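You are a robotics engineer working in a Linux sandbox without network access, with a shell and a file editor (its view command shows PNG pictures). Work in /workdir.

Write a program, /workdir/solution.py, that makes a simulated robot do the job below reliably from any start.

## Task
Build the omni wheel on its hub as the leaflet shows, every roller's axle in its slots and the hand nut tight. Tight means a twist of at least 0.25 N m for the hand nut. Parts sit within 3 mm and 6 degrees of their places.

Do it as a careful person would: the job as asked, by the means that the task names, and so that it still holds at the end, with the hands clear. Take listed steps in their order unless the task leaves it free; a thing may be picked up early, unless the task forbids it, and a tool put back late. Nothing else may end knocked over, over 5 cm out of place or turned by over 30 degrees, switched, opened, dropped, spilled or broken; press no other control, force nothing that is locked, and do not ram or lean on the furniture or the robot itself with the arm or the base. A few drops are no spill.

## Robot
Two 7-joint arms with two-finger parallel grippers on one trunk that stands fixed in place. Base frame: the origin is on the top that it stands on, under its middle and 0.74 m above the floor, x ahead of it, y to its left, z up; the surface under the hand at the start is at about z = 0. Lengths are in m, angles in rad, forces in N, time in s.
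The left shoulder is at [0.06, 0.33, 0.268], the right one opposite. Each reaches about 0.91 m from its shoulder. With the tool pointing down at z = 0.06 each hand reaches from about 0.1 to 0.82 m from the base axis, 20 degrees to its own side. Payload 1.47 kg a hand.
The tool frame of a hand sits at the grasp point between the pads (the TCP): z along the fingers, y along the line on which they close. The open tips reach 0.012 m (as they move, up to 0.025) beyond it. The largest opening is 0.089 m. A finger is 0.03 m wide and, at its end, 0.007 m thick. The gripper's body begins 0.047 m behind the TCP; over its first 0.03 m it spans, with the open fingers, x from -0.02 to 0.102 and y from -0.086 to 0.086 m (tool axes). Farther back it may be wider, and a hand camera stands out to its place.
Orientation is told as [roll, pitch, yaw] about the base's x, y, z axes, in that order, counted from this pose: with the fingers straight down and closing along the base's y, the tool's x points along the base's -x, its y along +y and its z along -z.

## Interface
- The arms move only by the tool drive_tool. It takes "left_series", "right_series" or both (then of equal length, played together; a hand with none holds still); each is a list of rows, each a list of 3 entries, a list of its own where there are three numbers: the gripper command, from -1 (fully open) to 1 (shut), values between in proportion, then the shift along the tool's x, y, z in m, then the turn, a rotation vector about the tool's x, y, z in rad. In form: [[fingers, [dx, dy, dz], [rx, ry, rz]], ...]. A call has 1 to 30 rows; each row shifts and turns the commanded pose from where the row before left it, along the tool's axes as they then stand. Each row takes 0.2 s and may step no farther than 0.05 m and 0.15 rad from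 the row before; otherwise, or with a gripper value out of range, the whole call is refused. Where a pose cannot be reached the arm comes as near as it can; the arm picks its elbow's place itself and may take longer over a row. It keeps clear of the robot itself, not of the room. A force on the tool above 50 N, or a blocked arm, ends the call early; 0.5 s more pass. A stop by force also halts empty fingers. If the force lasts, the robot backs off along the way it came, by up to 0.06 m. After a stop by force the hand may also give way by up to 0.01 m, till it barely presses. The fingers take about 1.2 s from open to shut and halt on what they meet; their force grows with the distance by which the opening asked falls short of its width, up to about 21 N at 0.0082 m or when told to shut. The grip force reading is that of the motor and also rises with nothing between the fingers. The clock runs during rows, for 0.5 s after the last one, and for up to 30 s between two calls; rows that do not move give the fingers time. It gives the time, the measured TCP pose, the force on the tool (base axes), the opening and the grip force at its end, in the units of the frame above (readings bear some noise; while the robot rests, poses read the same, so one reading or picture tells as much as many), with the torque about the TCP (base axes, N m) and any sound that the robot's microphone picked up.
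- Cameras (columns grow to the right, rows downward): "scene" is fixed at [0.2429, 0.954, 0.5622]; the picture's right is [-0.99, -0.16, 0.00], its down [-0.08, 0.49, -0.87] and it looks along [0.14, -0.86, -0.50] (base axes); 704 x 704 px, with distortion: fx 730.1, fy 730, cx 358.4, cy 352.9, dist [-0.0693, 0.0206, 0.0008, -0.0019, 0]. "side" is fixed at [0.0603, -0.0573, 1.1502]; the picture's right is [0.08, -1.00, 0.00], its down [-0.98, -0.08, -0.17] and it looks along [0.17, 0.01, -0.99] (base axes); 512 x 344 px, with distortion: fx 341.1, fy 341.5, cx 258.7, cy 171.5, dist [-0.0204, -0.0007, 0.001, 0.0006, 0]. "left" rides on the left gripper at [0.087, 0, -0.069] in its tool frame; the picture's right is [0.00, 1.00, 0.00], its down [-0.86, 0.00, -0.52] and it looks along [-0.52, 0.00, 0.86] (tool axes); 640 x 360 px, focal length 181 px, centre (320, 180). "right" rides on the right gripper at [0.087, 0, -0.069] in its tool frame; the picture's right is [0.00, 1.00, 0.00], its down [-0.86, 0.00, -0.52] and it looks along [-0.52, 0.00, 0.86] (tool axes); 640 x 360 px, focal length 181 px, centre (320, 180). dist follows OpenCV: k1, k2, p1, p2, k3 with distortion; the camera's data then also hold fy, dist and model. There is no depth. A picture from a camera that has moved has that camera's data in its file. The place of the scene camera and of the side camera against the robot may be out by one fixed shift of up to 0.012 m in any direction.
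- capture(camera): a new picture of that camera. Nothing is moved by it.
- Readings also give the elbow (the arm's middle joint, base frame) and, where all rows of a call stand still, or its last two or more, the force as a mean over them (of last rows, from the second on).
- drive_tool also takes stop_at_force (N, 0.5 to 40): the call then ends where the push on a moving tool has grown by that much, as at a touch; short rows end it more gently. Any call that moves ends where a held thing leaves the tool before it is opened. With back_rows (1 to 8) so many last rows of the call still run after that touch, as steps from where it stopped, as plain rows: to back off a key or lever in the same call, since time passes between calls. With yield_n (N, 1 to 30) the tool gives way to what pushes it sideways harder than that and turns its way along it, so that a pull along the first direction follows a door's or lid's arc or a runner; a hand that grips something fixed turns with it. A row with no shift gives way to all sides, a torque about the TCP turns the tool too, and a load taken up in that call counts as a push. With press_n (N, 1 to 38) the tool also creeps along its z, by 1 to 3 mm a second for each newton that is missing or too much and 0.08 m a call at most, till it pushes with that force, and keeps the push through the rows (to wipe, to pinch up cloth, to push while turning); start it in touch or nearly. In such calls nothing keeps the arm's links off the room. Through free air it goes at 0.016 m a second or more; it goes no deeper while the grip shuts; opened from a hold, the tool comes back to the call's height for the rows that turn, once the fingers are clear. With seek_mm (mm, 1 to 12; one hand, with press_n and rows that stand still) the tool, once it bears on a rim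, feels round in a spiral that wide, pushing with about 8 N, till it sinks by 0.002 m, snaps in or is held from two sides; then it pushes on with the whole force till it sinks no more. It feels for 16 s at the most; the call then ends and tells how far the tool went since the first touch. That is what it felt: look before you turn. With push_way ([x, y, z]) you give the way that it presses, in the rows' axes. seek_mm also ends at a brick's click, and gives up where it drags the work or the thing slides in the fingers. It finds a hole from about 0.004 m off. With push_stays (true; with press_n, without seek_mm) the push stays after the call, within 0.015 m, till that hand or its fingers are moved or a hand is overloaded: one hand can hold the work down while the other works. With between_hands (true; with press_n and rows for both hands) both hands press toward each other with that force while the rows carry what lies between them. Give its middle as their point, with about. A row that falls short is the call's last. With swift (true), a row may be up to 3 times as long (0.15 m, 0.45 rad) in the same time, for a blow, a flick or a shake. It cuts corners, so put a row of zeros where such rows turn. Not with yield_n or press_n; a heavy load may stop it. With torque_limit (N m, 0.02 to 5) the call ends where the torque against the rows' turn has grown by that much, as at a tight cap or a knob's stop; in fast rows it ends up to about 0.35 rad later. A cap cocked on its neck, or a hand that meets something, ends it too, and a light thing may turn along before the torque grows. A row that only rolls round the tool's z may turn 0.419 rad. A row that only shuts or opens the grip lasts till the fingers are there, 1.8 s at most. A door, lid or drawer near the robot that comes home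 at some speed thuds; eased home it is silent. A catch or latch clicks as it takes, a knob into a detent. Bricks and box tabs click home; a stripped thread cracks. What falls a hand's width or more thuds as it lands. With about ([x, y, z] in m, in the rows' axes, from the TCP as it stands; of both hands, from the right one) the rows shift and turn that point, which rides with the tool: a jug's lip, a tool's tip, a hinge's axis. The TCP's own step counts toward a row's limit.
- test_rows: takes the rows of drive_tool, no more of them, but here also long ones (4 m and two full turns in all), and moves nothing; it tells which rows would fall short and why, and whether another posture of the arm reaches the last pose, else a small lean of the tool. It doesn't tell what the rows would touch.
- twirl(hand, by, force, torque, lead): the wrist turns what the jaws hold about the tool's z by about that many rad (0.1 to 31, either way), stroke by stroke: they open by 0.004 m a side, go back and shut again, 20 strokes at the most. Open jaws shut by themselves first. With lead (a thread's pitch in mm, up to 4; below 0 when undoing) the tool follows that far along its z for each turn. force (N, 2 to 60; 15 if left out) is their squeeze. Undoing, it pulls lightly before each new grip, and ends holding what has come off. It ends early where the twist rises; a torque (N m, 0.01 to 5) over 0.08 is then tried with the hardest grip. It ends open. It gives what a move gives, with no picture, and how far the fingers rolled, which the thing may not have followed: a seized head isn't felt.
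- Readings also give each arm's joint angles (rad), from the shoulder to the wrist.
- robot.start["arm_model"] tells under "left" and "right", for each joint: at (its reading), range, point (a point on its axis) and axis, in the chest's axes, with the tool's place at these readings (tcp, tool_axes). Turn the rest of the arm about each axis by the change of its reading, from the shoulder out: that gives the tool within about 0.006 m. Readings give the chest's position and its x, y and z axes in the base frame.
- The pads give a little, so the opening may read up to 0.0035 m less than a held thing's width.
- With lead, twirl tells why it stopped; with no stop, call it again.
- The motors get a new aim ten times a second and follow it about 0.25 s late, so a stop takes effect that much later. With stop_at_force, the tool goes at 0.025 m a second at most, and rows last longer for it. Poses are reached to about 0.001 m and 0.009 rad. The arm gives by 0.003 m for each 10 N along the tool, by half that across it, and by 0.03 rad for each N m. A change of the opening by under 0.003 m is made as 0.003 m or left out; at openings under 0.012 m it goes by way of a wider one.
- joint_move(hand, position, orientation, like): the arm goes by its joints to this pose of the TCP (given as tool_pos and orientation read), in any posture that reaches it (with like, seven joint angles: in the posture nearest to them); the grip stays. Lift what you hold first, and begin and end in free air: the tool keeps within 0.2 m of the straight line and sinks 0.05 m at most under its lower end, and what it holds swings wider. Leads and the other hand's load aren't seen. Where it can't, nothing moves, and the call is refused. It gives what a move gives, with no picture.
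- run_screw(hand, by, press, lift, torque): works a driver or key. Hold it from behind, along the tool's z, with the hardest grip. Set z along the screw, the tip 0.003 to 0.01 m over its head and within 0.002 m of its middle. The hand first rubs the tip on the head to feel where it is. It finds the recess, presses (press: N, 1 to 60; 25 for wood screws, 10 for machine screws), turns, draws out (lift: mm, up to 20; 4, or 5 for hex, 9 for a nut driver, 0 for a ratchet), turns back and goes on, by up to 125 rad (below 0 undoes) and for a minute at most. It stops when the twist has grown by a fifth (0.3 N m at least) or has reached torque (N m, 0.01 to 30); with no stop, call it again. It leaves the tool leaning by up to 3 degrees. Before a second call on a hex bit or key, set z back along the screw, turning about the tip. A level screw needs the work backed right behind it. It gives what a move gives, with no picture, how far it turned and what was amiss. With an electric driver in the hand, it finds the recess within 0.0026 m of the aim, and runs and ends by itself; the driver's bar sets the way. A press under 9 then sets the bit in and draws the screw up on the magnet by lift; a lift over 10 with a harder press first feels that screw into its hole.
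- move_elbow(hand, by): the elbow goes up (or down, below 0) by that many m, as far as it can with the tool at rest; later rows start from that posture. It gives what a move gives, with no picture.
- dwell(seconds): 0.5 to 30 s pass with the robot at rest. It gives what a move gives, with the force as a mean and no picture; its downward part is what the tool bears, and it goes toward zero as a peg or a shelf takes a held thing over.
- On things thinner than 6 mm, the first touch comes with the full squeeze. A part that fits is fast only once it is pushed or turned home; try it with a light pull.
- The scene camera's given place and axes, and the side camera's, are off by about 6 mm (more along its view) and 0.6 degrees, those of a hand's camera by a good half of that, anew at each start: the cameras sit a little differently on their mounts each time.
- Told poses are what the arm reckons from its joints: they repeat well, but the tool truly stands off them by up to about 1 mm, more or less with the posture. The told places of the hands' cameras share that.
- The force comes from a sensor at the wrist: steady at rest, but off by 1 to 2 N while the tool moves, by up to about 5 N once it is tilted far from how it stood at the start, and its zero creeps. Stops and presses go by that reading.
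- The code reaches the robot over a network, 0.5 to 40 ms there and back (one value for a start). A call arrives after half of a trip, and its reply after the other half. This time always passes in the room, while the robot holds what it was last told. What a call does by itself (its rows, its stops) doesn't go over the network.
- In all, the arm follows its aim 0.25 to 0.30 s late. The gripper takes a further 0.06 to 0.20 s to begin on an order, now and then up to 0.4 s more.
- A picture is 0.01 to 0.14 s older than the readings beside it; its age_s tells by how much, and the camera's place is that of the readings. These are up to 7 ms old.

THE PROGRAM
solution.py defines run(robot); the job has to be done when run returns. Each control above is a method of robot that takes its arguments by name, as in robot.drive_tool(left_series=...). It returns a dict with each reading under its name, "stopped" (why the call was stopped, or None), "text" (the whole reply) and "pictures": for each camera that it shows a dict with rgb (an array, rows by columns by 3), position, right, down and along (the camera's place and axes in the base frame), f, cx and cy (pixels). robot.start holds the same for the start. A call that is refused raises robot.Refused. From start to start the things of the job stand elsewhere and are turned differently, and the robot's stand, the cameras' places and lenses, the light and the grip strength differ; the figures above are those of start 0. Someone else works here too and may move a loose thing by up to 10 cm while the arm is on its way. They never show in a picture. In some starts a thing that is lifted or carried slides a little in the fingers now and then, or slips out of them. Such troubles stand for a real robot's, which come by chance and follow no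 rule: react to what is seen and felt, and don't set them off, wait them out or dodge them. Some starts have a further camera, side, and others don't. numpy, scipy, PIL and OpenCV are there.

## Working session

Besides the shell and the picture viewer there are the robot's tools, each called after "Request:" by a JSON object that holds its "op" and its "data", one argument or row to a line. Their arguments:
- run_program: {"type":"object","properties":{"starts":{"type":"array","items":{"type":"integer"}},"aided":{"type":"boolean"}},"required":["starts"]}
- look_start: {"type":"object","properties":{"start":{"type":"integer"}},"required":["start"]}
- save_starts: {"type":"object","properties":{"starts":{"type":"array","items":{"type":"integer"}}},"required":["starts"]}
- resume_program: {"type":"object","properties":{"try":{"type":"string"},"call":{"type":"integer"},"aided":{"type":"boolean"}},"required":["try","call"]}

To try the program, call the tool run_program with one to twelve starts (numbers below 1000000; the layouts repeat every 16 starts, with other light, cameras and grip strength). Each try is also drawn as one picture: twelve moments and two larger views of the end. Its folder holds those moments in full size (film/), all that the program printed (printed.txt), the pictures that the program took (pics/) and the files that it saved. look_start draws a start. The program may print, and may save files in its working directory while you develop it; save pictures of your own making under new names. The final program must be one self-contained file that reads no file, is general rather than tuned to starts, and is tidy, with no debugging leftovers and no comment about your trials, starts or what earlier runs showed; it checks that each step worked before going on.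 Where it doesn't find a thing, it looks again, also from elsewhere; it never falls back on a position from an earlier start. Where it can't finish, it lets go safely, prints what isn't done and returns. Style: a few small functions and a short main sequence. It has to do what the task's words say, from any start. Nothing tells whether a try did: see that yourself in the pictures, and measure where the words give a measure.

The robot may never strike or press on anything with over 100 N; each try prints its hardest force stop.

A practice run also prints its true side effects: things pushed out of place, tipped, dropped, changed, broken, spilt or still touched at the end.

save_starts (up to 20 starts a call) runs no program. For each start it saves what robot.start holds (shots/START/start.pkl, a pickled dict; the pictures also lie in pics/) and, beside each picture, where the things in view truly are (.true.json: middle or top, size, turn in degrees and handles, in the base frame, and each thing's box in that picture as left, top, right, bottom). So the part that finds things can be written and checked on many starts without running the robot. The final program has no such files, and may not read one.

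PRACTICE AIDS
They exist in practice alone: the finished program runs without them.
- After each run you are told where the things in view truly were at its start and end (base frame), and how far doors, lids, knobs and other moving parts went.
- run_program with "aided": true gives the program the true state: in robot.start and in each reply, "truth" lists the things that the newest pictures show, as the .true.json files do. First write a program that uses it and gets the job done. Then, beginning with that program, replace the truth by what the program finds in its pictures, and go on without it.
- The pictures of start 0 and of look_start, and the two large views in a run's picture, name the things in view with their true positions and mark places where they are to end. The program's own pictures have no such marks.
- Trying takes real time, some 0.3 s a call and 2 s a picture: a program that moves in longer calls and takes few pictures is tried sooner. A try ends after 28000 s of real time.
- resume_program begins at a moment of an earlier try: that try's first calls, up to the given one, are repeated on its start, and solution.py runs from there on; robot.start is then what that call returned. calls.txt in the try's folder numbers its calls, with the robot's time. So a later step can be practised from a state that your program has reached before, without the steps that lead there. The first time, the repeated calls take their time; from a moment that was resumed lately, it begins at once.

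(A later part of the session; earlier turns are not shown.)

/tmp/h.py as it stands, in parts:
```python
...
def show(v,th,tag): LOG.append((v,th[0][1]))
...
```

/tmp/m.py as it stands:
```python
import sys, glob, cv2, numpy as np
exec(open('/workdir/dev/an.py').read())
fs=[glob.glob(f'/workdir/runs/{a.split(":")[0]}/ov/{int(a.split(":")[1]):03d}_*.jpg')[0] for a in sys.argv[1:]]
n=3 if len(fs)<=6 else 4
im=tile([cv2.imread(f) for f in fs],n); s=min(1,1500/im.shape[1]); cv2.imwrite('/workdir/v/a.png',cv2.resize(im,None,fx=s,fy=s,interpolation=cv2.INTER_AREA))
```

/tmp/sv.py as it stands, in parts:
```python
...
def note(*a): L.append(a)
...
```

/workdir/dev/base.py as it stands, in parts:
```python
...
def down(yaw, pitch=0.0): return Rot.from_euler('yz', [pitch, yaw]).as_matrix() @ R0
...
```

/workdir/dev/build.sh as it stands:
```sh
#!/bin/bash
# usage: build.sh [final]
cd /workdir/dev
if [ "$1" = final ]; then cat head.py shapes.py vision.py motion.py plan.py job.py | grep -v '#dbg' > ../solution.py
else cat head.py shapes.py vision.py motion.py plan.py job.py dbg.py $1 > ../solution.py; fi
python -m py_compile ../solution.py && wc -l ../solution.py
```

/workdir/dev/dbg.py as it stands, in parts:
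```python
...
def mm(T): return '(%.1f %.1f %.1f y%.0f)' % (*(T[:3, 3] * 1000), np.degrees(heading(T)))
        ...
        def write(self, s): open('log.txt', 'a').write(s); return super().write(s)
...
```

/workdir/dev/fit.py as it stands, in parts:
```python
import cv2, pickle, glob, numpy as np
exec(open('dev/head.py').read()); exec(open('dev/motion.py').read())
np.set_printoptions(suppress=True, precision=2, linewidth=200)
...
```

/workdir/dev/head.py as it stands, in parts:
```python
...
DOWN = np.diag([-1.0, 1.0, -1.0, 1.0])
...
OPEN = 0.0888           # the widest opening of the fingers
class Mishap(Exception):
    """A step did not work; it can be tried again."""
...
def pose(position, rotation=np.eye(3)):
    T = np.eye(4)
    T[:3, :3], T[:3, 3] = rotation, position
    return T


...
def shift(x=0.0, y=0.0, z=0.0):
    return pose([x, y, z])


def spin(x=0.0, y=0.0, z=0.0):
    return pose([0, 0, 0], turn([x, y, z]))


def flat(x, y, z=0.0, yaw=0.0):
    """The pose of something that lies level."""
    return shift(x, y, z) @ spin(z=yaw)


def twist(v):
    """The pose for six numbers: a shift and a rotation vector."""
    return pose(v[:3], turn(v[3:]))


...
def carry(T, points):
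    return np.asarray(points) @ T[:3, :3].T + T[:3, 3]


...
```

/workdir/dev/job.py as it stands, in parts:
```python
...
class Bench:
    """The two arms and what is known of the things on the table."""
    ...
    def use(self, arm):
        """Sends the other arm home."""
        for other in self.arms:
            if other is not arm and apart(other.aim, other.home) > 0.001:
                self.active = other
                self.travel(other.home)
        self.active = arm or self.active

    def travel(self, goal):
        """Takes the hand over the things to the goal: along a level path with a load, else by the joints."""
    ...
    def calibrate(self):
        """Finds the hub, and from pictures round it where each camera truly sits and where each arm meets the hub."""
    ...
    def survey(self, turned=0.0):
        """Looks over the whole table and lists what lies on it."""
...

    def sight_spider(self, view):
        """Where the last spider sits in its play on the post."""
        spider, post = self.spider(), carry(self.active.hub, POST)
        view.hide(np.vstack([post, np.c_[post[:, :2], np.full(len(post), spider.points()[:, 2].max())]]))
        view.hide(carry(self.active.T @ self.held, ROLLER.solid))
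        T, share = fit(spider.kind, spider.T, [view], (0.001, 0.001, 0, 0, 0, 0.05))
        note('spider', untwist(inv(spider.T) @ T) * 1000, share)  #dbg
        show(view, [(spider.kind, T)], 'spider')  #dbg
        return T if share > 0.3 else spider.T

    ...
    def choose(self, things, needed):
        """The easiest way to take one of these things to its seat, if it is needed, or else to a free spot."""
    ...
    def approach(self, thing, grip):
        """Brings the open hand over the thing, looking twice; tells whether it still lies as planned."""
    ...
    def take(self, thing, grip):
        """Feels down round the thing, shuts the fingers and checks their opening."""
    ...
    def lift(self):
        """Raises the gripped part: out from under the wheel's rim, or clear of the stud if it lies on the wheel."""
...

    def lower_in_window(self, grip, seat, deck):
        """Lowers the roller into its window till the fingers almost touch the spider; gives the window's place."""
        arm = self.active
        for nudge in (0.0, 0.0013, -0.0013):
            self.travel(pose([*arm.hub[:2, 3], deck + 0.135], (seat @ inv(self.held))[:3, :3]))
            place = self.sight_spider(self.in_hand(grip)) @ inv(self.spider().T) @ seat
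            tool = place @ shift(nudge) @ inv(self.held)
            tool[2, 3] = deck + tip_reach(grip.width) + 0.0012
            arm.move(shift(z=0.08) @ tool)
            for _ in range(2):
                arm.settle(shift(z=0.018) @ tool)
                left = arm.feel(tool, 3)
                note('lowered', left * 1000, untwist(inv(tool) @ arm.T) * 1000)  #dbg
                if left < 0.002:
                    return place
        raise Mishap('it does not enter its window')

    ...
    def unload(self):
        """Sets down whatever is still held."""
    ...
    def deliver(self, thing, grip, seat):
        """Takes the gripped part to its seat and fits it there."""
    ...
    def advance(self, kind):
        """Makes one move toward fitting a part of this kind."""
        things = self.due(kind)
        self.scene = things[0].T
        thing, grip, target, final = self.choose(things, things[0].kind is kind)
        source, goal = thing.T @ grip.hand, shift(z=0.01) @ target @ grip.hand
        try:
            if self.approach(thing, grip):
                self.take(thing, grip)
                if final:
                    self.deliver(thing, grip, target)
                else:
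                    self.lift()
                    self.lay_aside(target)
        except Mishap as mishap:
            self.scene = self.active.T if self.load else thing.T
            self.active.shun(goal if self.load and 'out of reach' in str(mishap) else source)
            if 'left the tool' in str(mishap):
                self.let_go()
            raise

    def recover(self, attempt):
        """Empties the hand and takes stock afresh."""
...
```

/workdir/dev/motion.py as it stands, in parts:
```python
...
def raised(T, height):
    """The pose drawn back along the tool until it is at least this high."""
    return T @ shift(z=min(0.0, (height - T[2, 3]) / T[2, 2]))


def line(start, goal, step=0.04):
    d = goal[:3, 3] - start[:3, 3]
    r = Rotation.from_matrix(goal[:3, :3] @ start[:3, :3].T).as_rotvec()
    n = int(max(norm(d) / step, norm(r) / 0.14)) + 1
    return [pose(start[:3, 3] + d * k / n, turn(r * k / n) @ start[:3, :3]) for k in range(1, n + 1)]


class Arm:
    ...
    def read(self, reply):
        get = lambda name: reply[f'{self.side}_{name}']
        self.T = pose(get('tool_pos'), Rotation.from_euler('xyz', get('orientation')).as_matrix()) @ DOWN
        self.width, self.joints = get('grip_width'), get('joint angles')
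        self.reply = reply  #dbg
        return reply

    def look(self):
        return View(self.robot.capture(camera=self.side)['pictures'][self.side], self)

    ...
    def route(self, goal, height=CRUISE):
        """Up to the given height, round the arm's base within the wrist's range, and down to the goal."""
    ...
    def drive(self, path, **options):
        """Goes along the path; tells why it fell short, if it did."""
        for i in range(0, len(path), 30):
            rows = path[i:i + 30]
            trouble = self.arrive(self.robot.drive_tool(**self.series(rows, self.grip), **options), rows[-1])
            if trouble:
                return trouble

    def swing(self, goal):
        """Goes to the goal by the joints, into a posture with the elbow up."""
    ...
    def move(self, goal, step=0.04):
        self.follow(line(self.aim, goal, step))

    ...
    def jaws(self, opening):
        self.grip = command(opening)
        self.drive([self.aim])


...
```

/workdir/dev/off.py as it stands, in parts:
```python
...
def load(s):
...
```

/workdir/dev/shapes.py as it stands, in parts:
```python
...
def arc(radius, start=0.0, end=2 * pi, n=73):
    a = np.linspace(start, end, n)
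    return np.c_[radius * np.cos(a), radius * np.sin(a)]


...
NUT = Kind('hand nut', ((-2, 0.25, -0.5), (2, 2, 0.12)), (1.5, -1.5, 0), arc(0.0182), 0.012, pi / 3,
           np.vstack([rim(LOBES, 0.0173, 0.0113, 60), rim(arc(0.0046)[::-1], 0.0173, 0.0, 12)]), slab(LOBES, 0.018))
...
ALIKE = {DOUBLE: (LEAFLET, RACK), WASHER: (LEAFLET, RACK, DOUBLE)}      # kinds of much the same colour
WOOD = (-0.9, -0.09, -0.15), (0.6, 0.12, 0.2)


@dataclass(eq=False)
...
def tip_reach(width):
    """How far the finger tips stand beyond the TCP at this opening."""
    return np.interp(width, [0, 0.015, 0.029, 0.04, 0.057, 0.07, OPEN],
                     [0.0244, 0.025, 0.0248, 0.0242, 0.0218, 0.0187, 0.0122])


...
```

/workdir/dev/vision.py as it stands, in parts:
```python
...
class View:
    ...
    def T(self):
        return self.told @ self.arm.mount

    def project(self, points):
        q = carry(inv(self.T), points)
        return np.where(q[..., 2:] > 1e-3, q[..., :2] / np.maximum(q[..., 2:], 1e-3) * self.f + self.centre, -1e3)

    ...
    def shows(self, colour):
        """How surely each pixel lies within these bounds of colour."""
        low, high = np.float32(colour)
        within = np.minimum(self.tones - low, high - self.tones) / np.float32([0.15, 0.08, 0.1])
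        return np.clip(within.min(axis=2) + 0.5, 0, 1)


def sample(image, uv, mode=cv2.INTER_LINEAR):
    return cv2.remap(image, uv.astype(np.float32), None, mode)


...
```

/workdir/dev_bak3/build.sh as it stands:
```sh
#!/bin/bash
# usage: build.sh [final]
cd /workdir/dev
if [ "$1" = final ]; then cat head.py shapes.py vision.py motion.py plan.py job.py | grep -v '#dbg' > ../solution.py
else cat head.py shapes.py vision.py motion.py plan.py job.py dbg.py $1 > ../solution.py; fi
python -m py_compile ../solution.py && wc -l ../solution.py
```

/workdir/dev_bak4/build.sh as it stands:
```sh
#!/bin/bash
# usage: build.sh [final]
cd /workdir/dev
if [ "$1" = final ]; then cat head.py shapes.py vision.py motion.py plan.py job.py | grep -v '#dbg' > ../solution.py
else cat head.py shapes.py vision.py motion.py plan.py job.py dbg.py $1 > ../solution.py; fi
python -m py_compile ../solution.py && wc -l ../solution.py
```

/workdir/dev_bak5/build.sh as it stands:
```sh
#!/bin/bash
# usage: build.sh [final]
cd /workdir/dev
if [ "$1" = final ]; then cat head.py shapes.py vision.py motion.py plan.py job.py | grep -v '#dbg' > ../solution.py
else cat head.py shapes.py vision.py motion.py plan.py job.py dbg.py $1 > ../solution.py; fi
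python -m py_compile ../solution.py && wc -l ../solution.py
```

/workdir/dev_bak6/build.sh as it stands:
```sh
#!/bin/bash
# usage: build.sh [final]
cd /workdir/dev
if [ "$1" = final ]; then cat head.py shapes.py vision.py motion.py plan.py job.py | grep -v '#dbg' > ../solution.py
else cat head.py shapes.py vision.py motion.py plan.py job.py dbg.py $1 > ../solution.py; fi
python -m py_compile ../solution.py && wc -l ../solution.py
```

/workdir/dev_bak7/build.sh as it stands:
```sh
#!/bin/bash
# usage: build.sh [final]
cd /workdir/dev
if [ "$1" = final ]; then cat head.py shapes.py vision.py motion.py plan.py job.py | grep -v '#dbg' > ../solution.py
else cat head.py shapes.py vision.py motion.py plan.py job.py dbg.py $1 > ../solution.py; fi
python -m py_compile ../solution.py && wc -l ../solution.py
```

```bash
cd /workdir && python - <<'E'
import re
def sub(f,a,b):
    s=open(f).read(); assert s.count(a)==1,(f,a,s.count(a)); open(f,'w').write(s.replace(a,b))
sub('dev/shapes.py',"WOOD = (-0.9, -0.09, -0.15), (0.6, 0.12, 0.2)\n","WOOD = (-0.9, -0.09, -0.15), (0.6, 0.12, 0.2)\nBRASS = (-3, -0.3, 0.45), (2, 0.5, 5)\n")
sub('dev/motion.py',"return T @ shift(z=min(0.0, (height - T[2, 3]) / T[2, 2]))","return T if T[2, 3] >= height else T @ shift(z=(height - T[2, 3]) / T[2, 2])")
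sub('dev/job.py','''    def sight_spider(self, view):''','''    def upturned(self):
        """Whether the gripped nut has its brass boss on top, as it may after a fall."""
        view, ring = self.active.look(), np.c_[arc(0.008), np.full(73, 0.018)]
        note('check brass', sample(view.shows(BRASS), view.project(carry(self.load.T, ring[None]))).mean(), np.median(sample(view.tones, view.project(carry(self.load.T, ring[None])))[0], axis=0))  #dbg
        show(view, [(NUT, self.load.T)], 'brass')  #dbg
        return sample(view.shows(BRASS), view.project(carry(self.load.T, ring[None]))).mean() > 0.5

    def sight_spider(self, view):''')
sub('dev/job.py','''    def lower_in_window(self, grip, seat, deck):''','''    def turn_over(self):
        """Hands the nut to the other arm, which takes it crosswise from the far side and sets it down."""
        giver, taker = sorted(self.arms, key=lambda arm: arm is not self.active)
        self.travel(shift(0.4, 0, 0.25) @ spin(x=giver.sign * pi / 2))
        nut = giver.T @ self.held @ shift(z=0.018) @ spin(x=pi)
        tools = [nut @ flat(0, 0, 0.007 + tip_reach(0.039), yaw) @ DOWN for yaw in np.arange(pi / 6, 2 * pi, pi / 3)]
        tool = max(tools, key=lambda T: T[2, 0])
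        taker.jaws(0.06)
        taker.swing(tool @ shift(z=-0.08))
        show(taker.look(), [(NUT, nut)], 'offer')  #dbg
        if taker.drive(line(taker.aim, tool, 0.005), stop_at_force=5):
            raise Mishap('the other hand did not get round it')
        show(taker.look(), [(NUT, nut)], 'offer')  #dbg
        taker.jaws(0.0)
        note('check over', taker.width, taker.reply['left_force'], taker.reply['right_force'], np.round(giver.joints, 1), np.round(taker.joints, 1))  #dbg
        giver.jaws(OPEN)
        giver.move(giver.aim @ shift(z=-0.08))
        self.active, self.held = taker, inv(taker.T) @ nut
        show(taker.look(), [(NUT, nut)], 'offer')  #dbg
        self.use(taker)
        self.unload()

    def lower_in_window(self, grip, seat, deck):''')
sub('dev/job.py','''                if final:
                    self.deliver(thing, grip, target)
''','''                if thing.kind is NUT and self.upturned():
                    self.lift()
                    self.turn_over()
                elif final:
                    self.deliver(thing, grip, target)
''')
E
cat > dev/x5.py <<'E'
# experiment: turn the nut over several times
def _run(robot):
    bench = Bench(robot); bench.use(None); bench.calibrate(); bench.survey()
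    for k in range(4):
        try:
            thing = next(t for t in bench.loose if t.kind is NUT)
            for _ in range(3):
                thing, grip, target, final = bench.choose([thing], False)
                if bench.approach(thing, grip): break
            bench.take(thing, grip); up = bench.upturned(); bench.lift()
            side = bench.active.side; t0 = bench.active.reply['time']
            bench.turn_over()
            print('R', k, side, 'upturned' if up else 'upright', round(bench.active.reply['time'] - t0))
        except (Mishap, robot.Refused) as e:
            print('R', k, 'fail', e); bench.recover(1)
    bench.use(None)
E
dev/build.sh x5.py
```

```text
1326 ../solution.py
```

Request:
{"op": "run_program", "data": {
  "starts": [0,1,3,12],
  "aided": false
}}

```text
start 0: the program ran to its end; ended at 317 s after 232 calls; force stops 0; side effects: none; picture: runs/033_start0/film.png
truly, at the start (base frame, m): lower spider middle [0.248, 0.155, 0.005], turned -129.0 degrees; double spider middle [0.493, 0.187, 0.013], turned -102.0 degrees; top spider middle [0.447, 0.426, 0.008], turned 20.0 degrees; wheel roller middle [0.368, -0.371, 0.014], turned 8.0 degrees; wheel roller middle [0.56, -0.302, 0.014], turned -79.0 degrees; wheel roller middle [0.156, -0.087, 0.014], turned -47.0 degrees; wheel roller middle [0.22, 0.012, 0.014], turned -13.0 degrees; wheel roller middle [0.267, -0.105, 0.014], turned 104.0 degrees; wheel roller middle [0.496, -0.132, 0.014], turned 104.0 degrees; wheel roller middle [0.129, -0.211, 0.014], turned -94.0 degrees; wheel roller middle [0.484, -0.055, 0.014], turned -101.0 degrees; thick washer middle [0.442, 0.036, 0.005], turned 97.0 degrees; hand nut middle [0.573, -0.225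, 0.009], turned 71.0 degrees; wheel leaflet middle [0.687, 0.069, 0.133], turned -91.0 degrees; wheel hub middle [0.295, 0.0, 0.062], turned -90.0 degrees
truly, at the end (base frame, m): lower spider middle [0.248, 0.155, 0.005], turned -129.0 degrees; double spider middle [0.493, 0.187, 0.013], turned -102.0 degrees; top spider middle [0.447, 0.426, 0.008], turned 20.0 degrees; wheel roller middle [0.368, -0.371, 0.014], turned 8.0 degrees; wheel roller middle [0.56, -0.302, 0.014], turned -79.0 degrees; wheel roller middle [0.156, -0.087, 0.014], turned -47.0 degrees; wheel roller middle [0.22, 0.012, 0.014], turned -13.0 degrees; wheel roller middle [0.267, -0.105, 0.014], turned 104.0 degrees; wheel roller middle [0.496, -0.132, 0.014], turned 104.0 degrees; wheel roller middle [0.129, -0.211, 0.014], turned -94.0 degrees; wheel roller middle [0.484, -0.055, 0.014], turned -101.0 degrees; thick washer middle [0.442, 0.036, 0.005], turned 97.0 degrees; hand nut middle [0.401, -0.061, 0.009], turned 120.0 degrees; tennis ball middle [0.27, 0.31, 0.037], turned 88.0 degrees; small green dish middle [0.27, 0.31, 0.01], turned -92.0 degrees
R 0 right upright 37
R 1 left upturned 38
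R 2 right upright 35
R 3 left upturned 38

start 1: the program ran to its end; ended at 314 s after 226 calls; force stops 0; side effects: none; picture: runs/033_start1/film.png
truly, at the start (base frame, m): lower spider middle [0.137, -0.046, 0.005], turned 56.0 degrees; double spider middle [0.435, -0.002, 0.013], turned -55.0 degrees; top spider middle [0.398, 0.209, 0.008], turned -32.0 degrees; wheel roller middle [0.211, -0.264, 0.014], turned 49.0 degrees; wheel roller middle [0.19, -0.346, 0.014], turned 21.0 degrees; wheel roller middle [0.322, -0.614, 0.014], turned -32.0 degrees; wheel roller middle [0.476, -0.454, 0.014], turned -1.0 degrees; wheel roller middle [0.379, -0.258, 0.016], turned -163.0 degrees; wheel roller middle [0.532, -0.381, 0.014], turned 7.0 degrees; wheel roller middle [0.209, -0.18, 0.014], turned 168.0 degrees; wheel roller middle [0.305, -0.33, 0.018], turned -118.0 degrees; thick washer middle [0.541, -0.256, 0.005], turned -179.0 degrees; hand nut middle [0.449, -0.208, 0.009], turned 116.0 degrees; wheel hub middle [0.295, -0.15, 0.062], turned -90.0 degrees; wheel leaflet middle [0.7, -0.11, 0.133], turned -91.0 degrees; tennis ball middle [0.178, 0.149, 0.037], turned 63.0 degrees
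truly, at the end (base frame, m): lower spider middle [0.137, -0.046, 0.005], turned 56.0 degrees; double spider middle [0.435, -0.002, 0.013], turned -55.0 degrees; top spider middle [0.398, 0.209, 0.008], turned -32.0 degrees; wheel roller middle [0.211, -0.264, 0.014], turned 49.0 degrees; wheel roller middle [0.19, -0.346, 0.014], turned 21.0 degrees; wheel roller middle [0.322, -0.614, 0.014], turned -32.0 degrees; wheel roller middle [0.476, -0.454, 0.014], turned -1.0 degrees; wheel roller middle [0.379, -0.258, 0.016], turned -163.0 degrees; wheel roller middle [0.532, -0.381, 0.014], turned 7.0 degrees; wheel roller middle [0.209, -0.18, 0.014], turned 168.0 degrees; wheel roller middle [0.305, -0.33, 0.018], turned -118.0 degrees; thick washer middle [0.541, -0.256, 0.005], turned -179.0 degrees; hand nut middle [0.3, -0.021, 0.009], turned 120.0 degrees
R 0 left upright 39
R 1 right upturned 35
R 2 left upright 39
R 3 right upturned 34

start 3: the program ran to its end; ended at 319 s after 226 calls; force stops 0; side effects: none; picture: runs/033_start3/film.png
truly, at the start (base frame, m): lower spider middle [0.284, 0.453, 0.005], turned -78.0 degrees; double spider middle [0.435, 0.358, 0.013], turned -7.0 degrees; top spider middle [0.48, 0.563, 0.008], turned -4.0 degrees; wheel roller middle [0.237, -0.15, 0.014], turned 64.0 degrees; wheel roller middle [0.132, 0.078, 0.014], turned 34.0 degrees; wheel roller middle [0.144, 0.212, 0.014], turned -137.0 degrees; wheel roller middle [0.541, 0.076, 0.014], turned -36.0 degrees; wheel roller middle [0.165, 0.324, 0.014], turned 6.0 degrees; wheel roller middle [0.432, 0.239, 0.014], turned 34.0 degrees; wheel roller middle [0.311, 0.151, 0.014], turned 109.0 degrees; wheel roller middle [0.545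, -0.027, 0.014], turned -5.0 degrees; thick washer middle [0.523, 0.238, 0.005], turned 83.0 degrees; hand nut middle [0.215, 0.129, 0.009], turned 108.0 degrees; wheel hub middle [0.295, 0.25, 0.062], turned -90.0 degrees; tennis ball middle [0.13, 0.523, 0.037], turned 126.0 degrees; small green dish middle [0.13, 0.523, 0.01], turned -54.0 degrees
truly, at the end (base frame, m): lower spider middle [0.284, 0.453, 0.005], turned -78.0 degrees; double spider middle [0.435, 0.358, 0.013], turned -7.0 degrees; top spider middle [0.48, 0.563, 0.008], turned -4.0 degrees; wheel roller middle [0.237, -0.15, 0.014], turned 64.0 degrees; wheel roller middle [0.132, 0.078, 0.014], turned 34.0 degrees; wheel roller middle [0.144, 0.212, 0.014], turned -137.0 degrees; wheel roller middle [0.541, 0.076, 0.014], turned -36.0 degrees; wheel roller middle [0.165, 0.324, 0.014], turned 6.0 degrees; wheel roller middle [0.432, 0.239, 0.014], turned 34.0 degrees; wheel roller middle [0.311, 0.151, 0.014], turned 109.0 degrees; wheel roller middle [0.545, -0.027, 0.014], turned -5.0 degrees; thick washer middle [0.523, 0.238, 0.005], turned 83.0 degrees; hand nut middle [0.221, 0.039, 0.009], turned -180.0 degrees; tennis ball middle [0.13, 0.523, 0.037], turned 126.0 degrees; small green dish middle [0.13, 0.523, 0.01], turned -54.0 degrees; wheel hub middle [0.295, 0.25, 0.062], turned -90.0 degrees
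R 0 left upright 36
R 1 right upturned 35
R 2 left upright 37
R 3 right upturned 36

start 12: the program crashed; ended at 305 s after 260 calls; force stops 0; side effects: wh nut on the floor; picture: runs/033_start12/film.png
truly, at the start (base frame, m): lower spider middle [0.123, 0.188, 0.005], turned 122.0 degrees; double spider middle [0.414, 0.319, 0.013], turned -86.0 degrees; top spider middle [0.455, 0.492, 0.008], turned 123.0 degrees; wheel roller middle [0.293, 0.278, 0.014], turned 62.0 degrees; wheel roller middle [0.536, 0.054, 0.014], turned 153.0 degrees; wheel roller middle [0.502, -0.043, 0.014], turned -131.0 degrees; wheel roller middle [0.58, -0.117, 0.014], turned 124.0 degrees; wheel roller middle [0.237, -0.278, 0.014], turned 1.0 degrees; wheel roller middle [0.238, 0.036, 0.014], turned 89.0 degrees; wheel roller middle [0.492, -0.167, 0.014], turned 58.0 degrees; wheel roller middle [0.439, 0.072, 0.014], turned 48.0 degrees; thick washer middle [0.5, 0.14, 0.005], turned -88.0 degrees; hand nut middle [0.433, 0.161, 0.009], turned 68.0 degrees; wheel hub middle [0.295, 0.15, 0.062], turned -90.0 degrees; wheel leaflet middle [0.703, 0.191, 0.133], turned -92.0 degrees; tennis ball middle [0.159, 0.446, 0.037], turned 92.0 degrees
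truly, at the end (base frame, m): lower spider middle [0.123, 0.188, 0.005], turned 122.0 degrees; double spider middle [0.414, 0.319, 0.013], turned -86.0 degrees; top spider middle [0.455, 0.492, 0.008], turned 123.0 degrees; wheel roller middle [0.293, 0.278, 0.014], turned 62.0 degrees; wheel roller middle [0.536, 0.054, 0.014], turned 153.0 degrees; wheel roller middle [0.502, -0.043, 0.014], turned -131.0 degrees; wheel roller middle [0.58, -0.117, 0.014], turned 124.0 degrees; wheel roller middle [0.237, -0.278, 0.014], turned 1.0 degrees; wheel roller middle [0.238, 0.036, 0.014], turned 89.0 degrees; wheel roller middle [0.492, -0.167, 0.014], turned 58.0 degrees; wheel roller middle [0.439, 0.072, 0.014], turned 48.0 degrees; thick washer middle [0.5, 0.14, 0.005], turned -88.0 degrees; hand nut middle [0.397, -0.633, -0.731], turned -20.0 degrees; tennis ball middle [0.159, 0.446, 0.037], turned 92.0 degrees; small green dish middle [0.159, 0.446, 0.01], turned -88.0 degrees; wheel hub middle [0.295, 0.15, 0.062], turned -90.0 degrees
R 0 left upright 37
R 1 fail stopped in row 19 (left hand): the held thing left the tool; the commanded pose is now the measured one
Traceback (most recent call last):
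  File "solution.py", line 1307, in run
    with contextlib.redirect_stdout(out): _run(robot)
                                          ~~~~^^^^^^^
  File "solution.py", line 1316, in _run
    thing = next(t for t in bench.loose if t.kind is NUT)
StopIteration
```

```bash
cd /workdir; dev/lg 033_start12 1 40 200; grep -h 'check' runs/033_start[013]/log.txt | sed 's/  */ /g' | cut -c1-190; grep -n 'left the' runs/033_start12/calls.txt | cut -c1-200; ls runs/033_start12/ov/*.jpg | xargs -n1 basename | tr '\n' ' '; python /tmp/m.py 033_start0:9 033_start0:10 033_start0:11 033_start0:12
```

```text
calib left (294.9 150.5 0.0 y0) [1.16 3.59 -6.11 -3.24 -2.92 -2.08] 0.8584
calib right (295.1 150.4 0.0 y0) [2.35 -1.87 -7.28 0.06 -1.62 5.54] 0.8692
PLAN hand nut left 7.4 (432.4 161.2 0.0 y8) [0. 0. -0.03 0. 0. -1.05] 0.035 0.049 spot (220.0 -40.0 0.0 y0) [0.41 -0.43 0.03 1.61 0. 0. -0. ] [0.4 -1.16 0.03 2.21 0. -0. 0. ] 93.3
again (432.6 161.3 0.0 y8) [0.23 0.06 0. 0. -0. 7.2 ] 1.0
again (432.6 161.4 0.0 y8) [-0.06 0.08 0. 0. -0. -0.81] 0.9626
grasp 0.0349 0.034 (431.9 161.1 28.3 y-112) [-0.65 -0.28 -0.18]
check brass 0.0 [-1.22 0.77 0.1 ]
check over 0.0392 [-0.7, 2.9, 1.6] [-0.2, -0.2, -0.3] [0.5 0. -0.2 2.5 1.8 1.4 -1. ] [1.8 -1.1 -1.5 2.6 1.1 0.5 -2.4]
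R 0 left upright 37
PLAN hand nut right 7.4 (220.0 -40.0 0.0 y60) [0. 0. -0.03 0. 0. -1.05] 0.035 0.049 spot (220.0 -40.0 0.0 y60) [0.33 1.07 0.03 5.26 0. -0. 0. ] [0.33 1.07 0.03 5.26 0. -0. 0. ] 150.5
again (220.1 -39.6 -0.0 y61) [0.38 0.08 -0. -0. 0. 8.93] 0.8433
again (220.2 -39.8 -0.0 y62) [-0.13 -0.18 -0. 0. -0. 21.56] 0.5697
grasp 0.0349 0.034 (219.9 -40.0 28.5 y-58) [-0.31 -0.18 0.02]
check brass 1.0 [-0.66 0.17 0.8 ]
check over 0.0392 [-1.4, 2.3, 2.2] [0.3, 1.0, -0.9] [1.9 -0.7 -1.5 2.5 1.5 0.8 -1.1] [1.8 -1.1 -1.5 2.6 1.1 0.5 -2.4]
stopped stopped in row 19 (left hand): the held thing left the tool; the commanded pose is now the measured one (289.1 -20.5 192.5 y-12) [-1.0, 2.1, 0.6] 0.0
R 1 fail stopped in row 19 (left hand): the held thing left the tool; the commanded pose is now the measured one
hunt hand nut 0.0 (387.7 293.3 104.7 y17) [0.25 -0.74 0.62]
hunt hand nut 0.0 (481.8 39.2 121.6 y-75) [0.6 0.31 0.74]
hunt hand nut 0.0 (239.0 290.2 123.2 y51) [0.36 0.62 0.7 ]
check brass 0.0 [-1.49 0.64 0.03]
check over 0.0392 [-1.2, 1.9, 0.5] [1.6, -0.3, 1.0] [ 0.1 0. 0.1 2.5 1.8 1.4 -1. ] [ 1.8 -1.1 -1.5 2.6 1.1 0.5 -2.4]
check brass 0.9939 [-0.85 0.22 1.34]
check over 0.0392 [2.1, 1.1, -0.6] [-1.8, 0.5, 2.0] [ 0.5 0. -0.2 2.5 1.8 1.4 -1. ] [ 1.8 -1.1 -1.5 2.6 1.1 0.5 -2.4]
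check brass 0.0 [-0.81 0.41 -0.1 ]
check over 0.0392 [-2.4, 0.8, 0.3] [2.9, 0.8, 1.1] [ 1.1 0. -0.9 2.5 1.8 1.4 -1. ] [ 1.8 -1.1 -1.5 2.6 1.1 0.5 -2.4]
check brass 1.0 [-0.79 0.21 1.37]
check over 0.0392 [2.4, 1.3, -0.4] [-2.0, 0.4, 1.9] [ 0.5 0. -0.2 2.5 1.8 1.4 -1. ] [ 1.8 -1.1 -1.5 2.6 1.1 0.5 -2.4]
check brass 0.0 [-1.51 0.68 0.1 ]
check over 0.0393 [1.0, 1.8, -1.6] [1.6, -1.8, 0.0] [ 0.3 0. -0. 2.5 1.8 1.4 -1. ] [ 1.8 -1.1 -1.5 2.6 1.1 0.5 -2.4]
check brass 1.0 [-0.42 0.07 0.73]
check over 0.0393 [0.7, 0.6, -1.1] [1.3, -0.2, -0.4] [ 1.9 -0.7 -1.5 2.5 1.5 0.8 -1.1] [ 1.8 -1.1 -1.5 2.6 1.1 0.5 -2.4]
check brass 0.0 [-1.34 0.88 -0.15]
check over 0.0393 [0.1, 1.0, -1.9] [2.1, -1.2, 0.3] [ 0.9 0. -0.7 2.5 1.8 1.4 -1. ] [ 1.8 -1.1 -1.5 2.6 1.1 0.5 -2.4]
check brass 1.0 [-0.34 0.06 0.71]
check over 0.0393 [2.2, 1.3, -1.4] [0.0, -1.5, -0.2] [ 1.9 -0.7 -1.6 2.5 1.5 0.8 -1.1] [ 1.8 -1.1 -1.5 2.6 1.1 0.5 -2.4]
check brass 0.0 [-1.1 0.28 -0.15]
check over 0.0391 [-2.1, 0.3, -0.9] [2.4, -0.9, 1.3] [ 2. -1.6 -1.7 2.7 -0.2 0.1 0.1] [ 1.8 -1.1 -1.5 2.6 1.1 0.5 -2.4]
check brass 1.0 [-0.73 0.17 0.89]
check over 0.0391 [-1.5, 0.9, -0.3] [1.2, -1.1, 0.4] [ 1.9 -0.9 -1.5 2.5 1.4 0.6 -1.1] [ 1.8 -1.1 -1.5 2.6 1.1 0.5 -2.4]
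check brass 0.0 [-1.42 0.83 0.18]
check over 0.0391 [-2.2, 0.4, -0.6] [1.7, -0.4, 0.7] [ 1.9 -0.6 -1.6 2.5 1.6 0.9 -1.1] [ 1.8 -1.1 -1.5 2.6 1.1 0.5 -2.4]
check brass 1.0 [-0.83 0.19 0.94]
check over 0.0391 [-0.8, -0.4, -0.8] [0.9, 0.5, 0.9] [ 1.9 -0.8 -1.5 2.5 1.4 0.6 -1. ] [ 1.8 -1.1 -1.5 2.6 1.1 0.5 -2.4]
001_again.jpg 002_again.jpg 003_brass.jpg 004_offer.jpg 005_offer.jpg 006_offer.jpg 007_again.jpg 008_again.jpg 009_brass.jpg 010_offer.jpg 011_offer.jpg 012_offer.jpg 013_hunt.jpg 014_hunt.jpg 015_hunt.jpg 
```

View /workdir/v/a.png

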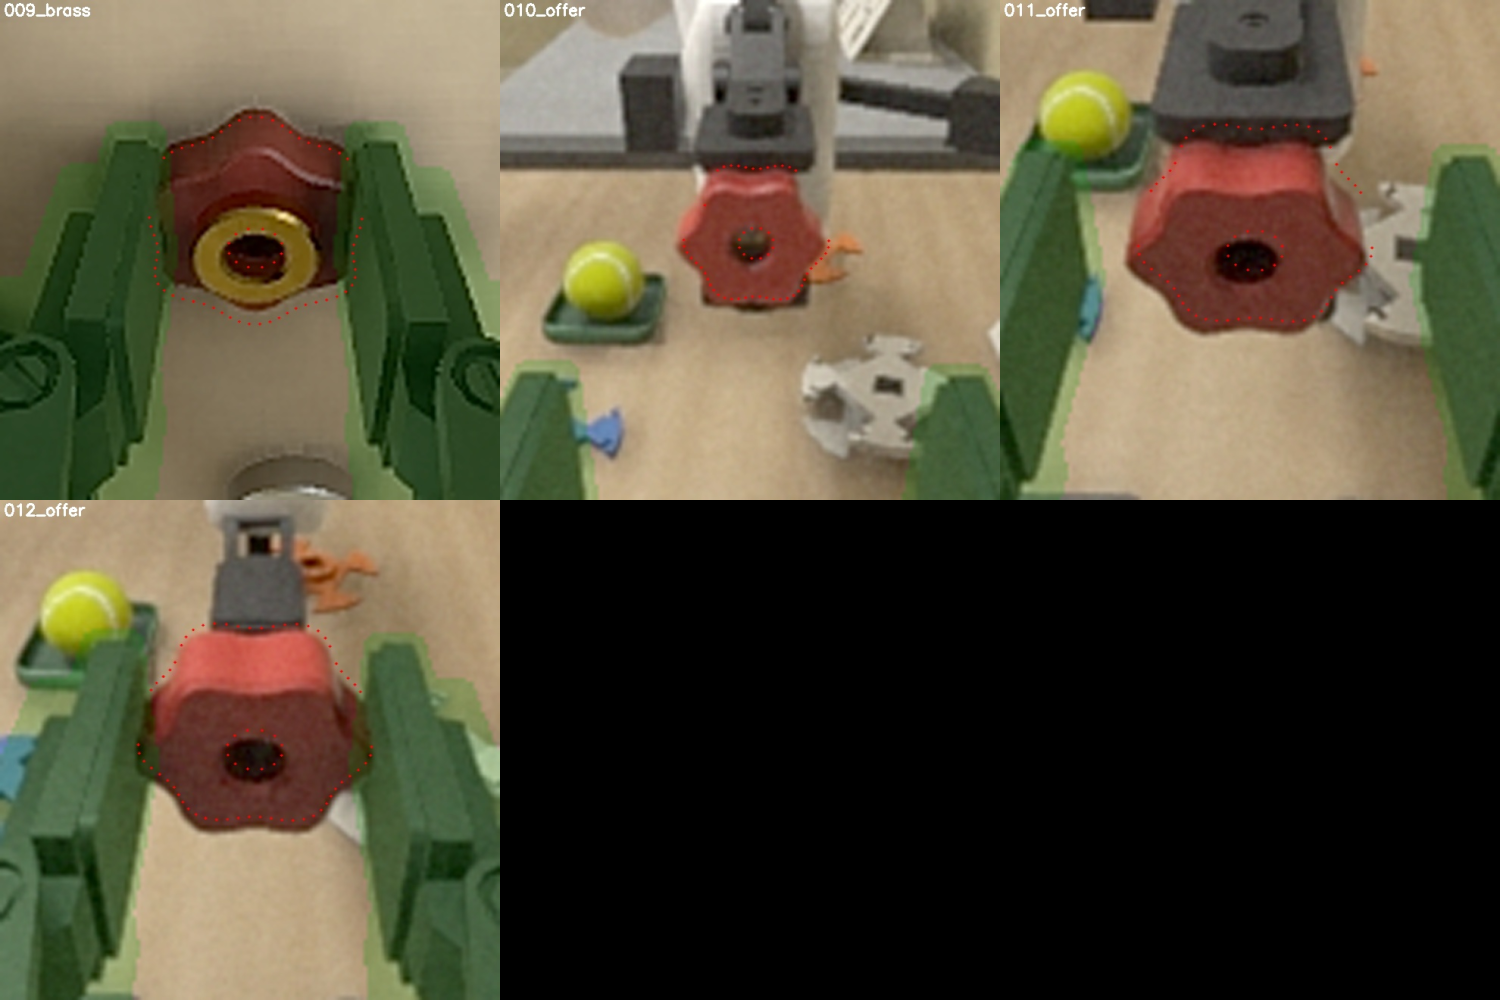

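```bash
cd /workdir && python /tmp/m.py 033_start12:10 033_start12:11 033_start12:12; grep -n '' runs/033_start12/calls.txt | sed -n '118,136p' | cut -c1-160; grep -c 'slid\|shifted' runs/024_start12/log.txt; grep 'in hand' runs/024_start12/log.txt | sed 's/  */ /g' | cut -c1-100
```

```text
118:118 137.6 s test_rows
119:119 144.2 s drive_tool
120:120 145.0 s drive_tool
121:121 148.0 s drive_tool
122:122 149.5 s drive_tool
123:123 150.5 s drive_tool
124:124 150.6 s test_rows
125:125 150.6 s test_rows
126:126 150.7 s test_rows
127:127 152.0 s drive_tool
128:128 152.0 s test_rows
129:129 153.4 s drive_tool
130:130 159.3 s joint_move
131:131 160.1 s drive_tool
132:132 160.2 s capture
133:133 162.0 s drive_tool
134:134 162.0 s capture
135:135 163.0 s drive_tool
136:136 164.0 s drive_tool
0
in hand [ 0.36 -0. -0.78] [-2.43 -5.6 14.85] 0.63 0.058
in hand [ 0.91 -0. -0.35] [ 1.47 0.38 -13.11] 0.93 0.058
in hand [ 1.59 0. -0.72] [14.4 -3.62 6.84] 0.96 0.058
in hand [ 0.71 -0. -0.77] [ -8.02 2.99 -15.69] 0.94 0.058
in hand [ 0.16 -0. -0.19] [-14.48 1.08 -37.46] 0.71 0.058
in hand [-0.08 0. 0.42] [ 1.57 -4.11 -0.02] 0.79 0.058
in hand [ 0.68 -0. -0.28] [-13.87 3.14 -28.48] 0.92 0.058
in hand [ 0.35 0. -0.13] [25.46 3.77 17.76] 0.92 0.058
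in hand [ 0.08 -0. -1.12] [-20.25 9.75 -29.81] 0.75 0.058
in hand [ 0.12 -0. -0.32] [6.7 3.04 2.27] 0.98 0.058
in hand [ 0.7 0. -0.09] [-9.78 1.43 84.54] 0.74 0.0436
in hand [ 0.75 0. -0.5 ] [-7.58 8.93 87.05] 0.75 0.0436
in hand [-0.17 -0. 0.31] [-31.18 -23.25 -0.58] 0.72 0.0348
in hand [-0.15 0. 0.87] [ 2.67 -15.88 -3.15] 0.85 0.034
```

View /workdir/v/a.png

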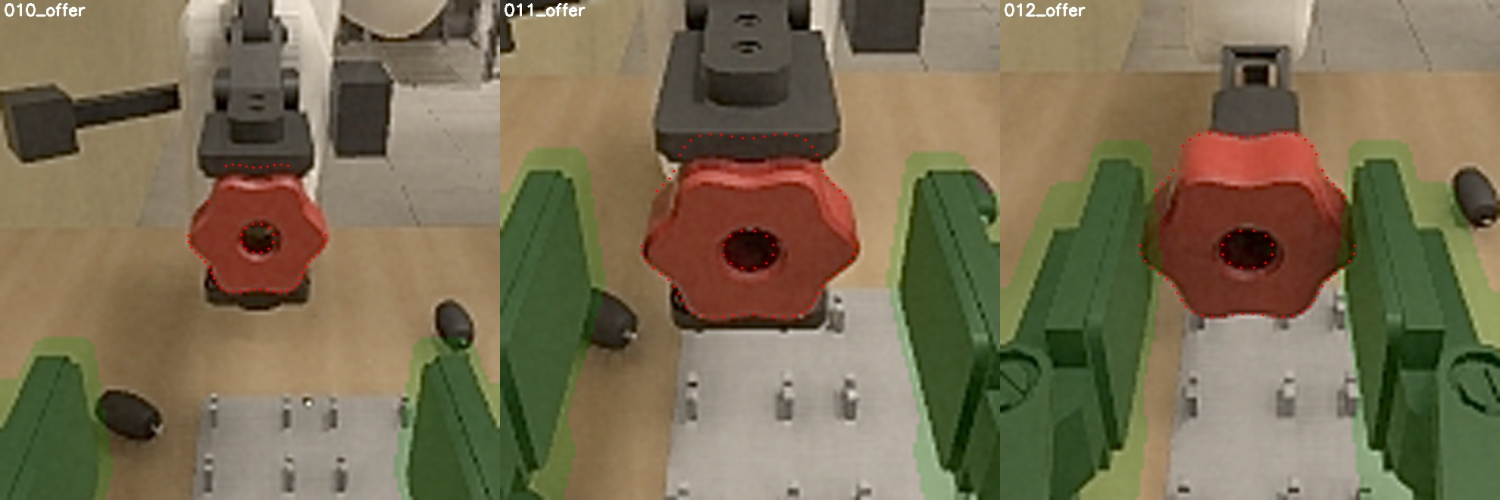

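```bash
cd /workdir && sed -n '136,166p' runs/033_start12/calls.txt | tr '\n' ';'; grep test runs/033_start12/log.txt | sed 's/  */ /g' | cut -c1-130 | sed -n '12,24p'; ls runs/033_start12
```

```text
136 164.0 s drive_tool;137 166.6 s drive_tool;138 168.0 s drive_tool;139 168.0 s capture;140 169.0 s drive_tool;141 174.2 s drive_tool;142 175.6 s drive_tool;143 178.2 s joint_move;144 178.2 s capture;145 182.2 s drive_tool;146 182.2 s capture;147 183.6 s drive_tool;148 185.2 s drive_tool;149 186.4 s drive_tool;150 186.4 s capture;151 190.8 s drive_tool;152 191.6 s drive_tool;153 191.6 s test_rows;154 195.7 s drive_tool;155 196.5 s drive_tool;156 197.7 s drive_tool;157 198.9 s drive_tool;158 200.9 s drive_tool;159 201.6 s drive_tool;160 203.3 s joint_move;161 204.1 s drive_tool;162 204.1 s capture;163 204.9 s drive_tool;164 206.8 s joint_move;165 207.5 s drive_tool;166 207.6 s capture;test left (455.1 216.8 190.0 y-112) [ 0.41 -0.28 0.19 1.46 0. 0. -0. ] every row is in reach
test right (219.6 -39.6 41.7 y-150) [ 0.33 1.07 0.04 0.54 -0.01 -0.01 0. ] every row is in reach
test right (220.0 -40.0 28.5 y-60) [ 0.33 1.07 0.03 5.26 0. -0. 0. ] every row is in reach
test right (220.0 -40.0 190.0 y-60) [ 0.33 1.07 0.19 5.26 0. -0. 0. ] every row is in reach
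test right (220.0 -40.0 38.5 y-60) [ 0.33 1.07 0.04 5.26 0. -0. 0. ] every row is in reach
test right (190.0 12.0 190.0 y-60) [ 0.37 1.21 0.19 5.4 0. -0. 0. ] every row is in reach
test left (219.8 -40.8 41.3 y30) [ 0.4 -1.16 0.04 4.83 -0. 0. 0. ] every row is in reach
test right (275.8 145.3 200.0 y15) [ 0.52 1.14 0.2 4.03 0. -0. 0. ] every row is in reach
test right (286.8 168.6 200.0 y-65) [ 0.55 1.14 0.2 5.43 0. -0. 0. ] every row is in reach
test right (300.8 131.2 200.0 y106) [ 0.52 1.09 0.2 2.37 0. -0. 0. ] every row is in reach
test right (314.7 154.7 200.0 y-168) [ 0.55 1.09 0.2 0.87 0. -0. 0. ] every row is in reach
test right (345.0 -80.4 200.0 y-10) [ 0.38 0.72 0.2 4.04 0. -0. 0. ] every row is in reach
test right (364.8 -63.9 200.0 y-90) [ 0.4 0.72 0.2 5.44 0. -0. 0. ] every row is in reach
calls.txt
film
film.png
log.txt
ov
pics
printed.txt
solution.py
```

```bash
cd /workdir && cat > dev/x6.py <<'E'
# experiment: replay the carry after the hand-over in short pieces
def _run(robot):
    arm = Arm(robot, 'left'); arm.grip = 1.0
    arm.mount = twist(np.array([1.16, 3.59, -6.11, -3.24, -2.92, -2.08]) / 1000)
    held = inv(flat(0, 0, 0.007 + tip_reach(0.039), pi / 6) @ DOWN)
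    goal = flat(0.2198, -0.0408, 0.0613, np.radians(30 + 180)) @ DOWN
    path = arm.route(goal)
    for i in range(0, len(path) - 3, 4):
        t = arm.drive(path[i:i + 4])
        print('R', i, t, arm.width, arm.reply['left_grasp_force'], np.round(arm.joints, 2))
        show(arm.look(), [(NUT, arm.T @ held)], 'carry')
        if t: break
E
dev/build.sh x6.py
```

```text
1322 ../solution.py
```

Request:
{"op": "resume_program", "data": {
  "try": "runs/033_start12",
  "call": 152
}}

```text
start 12: the program ran to its end; ended at 198 s after 8 calls; force stops 0; side effects: none; picture: runs/034_start12/film.png
truly, at the start (base frame, m): lower spider middle [0.123, 0.188, 0.005], turned 122.0 degrees; double spider middle [0.414, 0.319, 0.013], turned -86.0 degrees; top spider middle [0.455, 0.492, 0.008], turned 123.0 degrees; wheel roller middle [0.293, 0.278, 0.014], turned 62.0 degrees; wheel roller middle [0.536, 0.054, 0.014], turned 153.0 degrees; wheel roller middle [0.502, -0.043, 0.014], turned -131.0 degrees; wheel roller middle [0.58, -0.117, 0.014], turned 124.0 degrees; wheel roller middle [0.237, -0.278, 0.014], turned 1.0 degrees; wheel roller middle [0.238, 0.036, 0.014], turned 89.0 degrees; wheel roller middle [0.492, -0.167, 0.014], turned 58.0 degrees; wheel roller middle [0.439, 0.072, 0.014], turned 48.0 degrees; thick washer middle [0.5, 0.14, 0.005], turned -88.0 degrees; hand nut middle [0.433, 0.161, 0.009], turned 68.0 degrees; wheel hub middle [0.295, 0.15, 0.062], turned -90.0 degrees; wheel leaflet middle [0.703, 0.191, 0.133], turned -92.0 degrees; tennis ball middle [0.159, 0.446, 0.037], turned 92.0 degrees
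truly, at the end (base frame, m): lower spider middle [0.123, 0.188, 0.005], turned 122.0 degrees; double spider middle [0.414, 0.319, 0.013], turned -86.0 degrees; top spider middle [0.455, 0.492, 0.008], turned 123.0 degrees; wheel roller middle [0.293, 0.278, 0.014], turned 62.0 degrees; wheel roller middle [0.536, 0.054, 0.014], turned 153.0 degrees; wheel roller middle [0.502, -0.043, 0.014], turned -131.0 degrees; wheel roller middle [0.58, -0.117, 0.014], turned 124.0 degrees; wheel roller middle [0.237, -0.278, 0.014], turned 1.0 degrees; wheel roller middle [0.238, 0.036, 0.014], turned 89.0 degrees; wheel roller middle [0.492, -0.167, 0.014], turned 58.0 degrees; wheel roller middle [0.439, 0.072, 0.014], turned 48.0 degrees; thick washer middle [0.5, 0.14, 0.005], turned -88.0 degrees; hand nut middle [0.048, -0.05, 0.017], turned -166.0 degrees; wheel hub middle [0.295, 0.15, 0.062], turned -90.0 degrees
R 0 None 0.0388 28.1 [ 1.77 -0.95 -1.35  2.66  1.16  0.42 -2.1 ]
R 4 None 0.0388 28.4 [ 1.7  -0.71 -1.11  2.68  1.2   0.37 -1.62]
R 8 None 0.0388 28.1 [ 1.52 -0.52 -0.78  2.7   1.1   0.36 -1.  ]
R 12 stopped in row 4 (left hand): the held thing left the tool; the commanded pose is now the measured one 0.0048 1.1 [ 1.26 -0.41 -0.4   2.7   0.82
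```

```bash
cd /workdir && python /tmp/m.py 034_start12:1 034_start12:2 034_start12:3; cat runs/034_start12/calls.txt | tail -9
```

```text
152 191.6 s drive_tool
153 193.1 s drive_tool
154 193.1 s capture
155 194.5 s drive_tool
156 194.6 s capture
157 196.0 s drive_tool
158 196.0 s capture
159 197.5 s drive_tool
160 197.6 s capture
```

View /workdir/v/a.png

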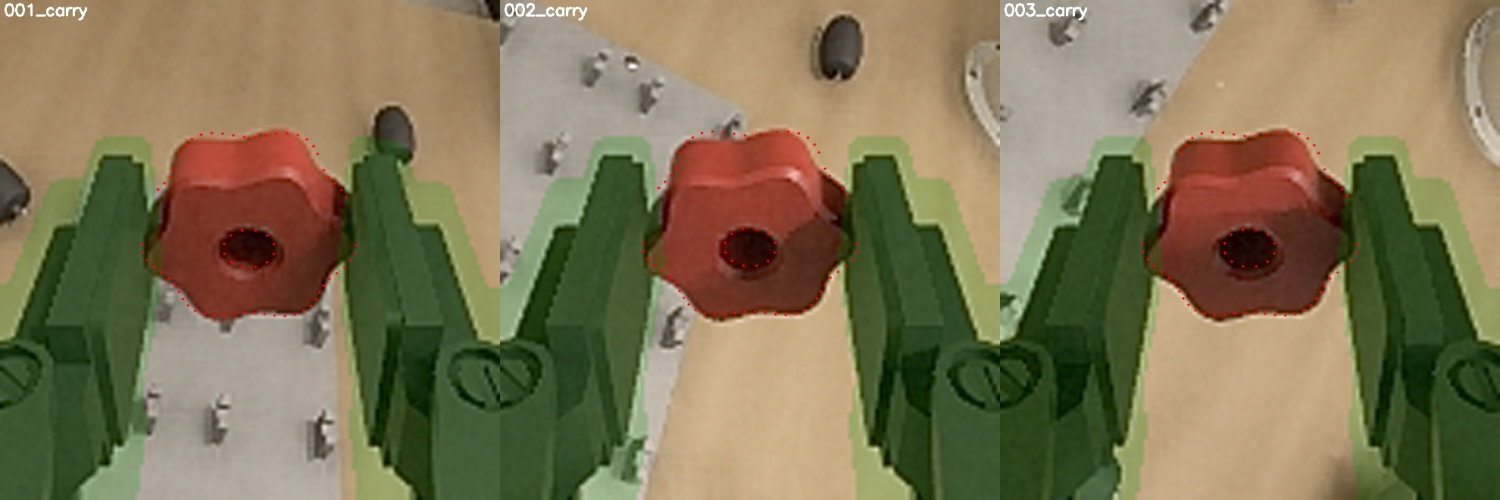

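```bash
cd /workdir && cat > dev/x6.py <<'E'
# experiment: replay the carry after the hand-over, turning first
def _run(robot):
    arm = Arm(robot, 'left'); arm.grip = 1.0
    goal = flat(0.2198, -0.0408, 0.0613, np.radians(30 + 180)) @ DOWN
    path = arm.route(goal)[:-3]
    p0 = arm.T[:3, 3]
    t = arm.drive([pose(p0, T[:3, :3]) for T in path]); print('R turn', t, arm.width)
    if not t: t = arm.drive(line(arm.aim, path[-1], .01)); print('R shift', t, arm.width, mm(arm.T))
    for k in range(3):
        if not t: t = arm.drive(arm.route(flat(.4, .1 - k % 2 * .15, .16, 2 + k) @ DOWN)); print('R more', t, arm.width)
E
dev/build.sh x6.py
```

```text
1320 ../solution.py
```

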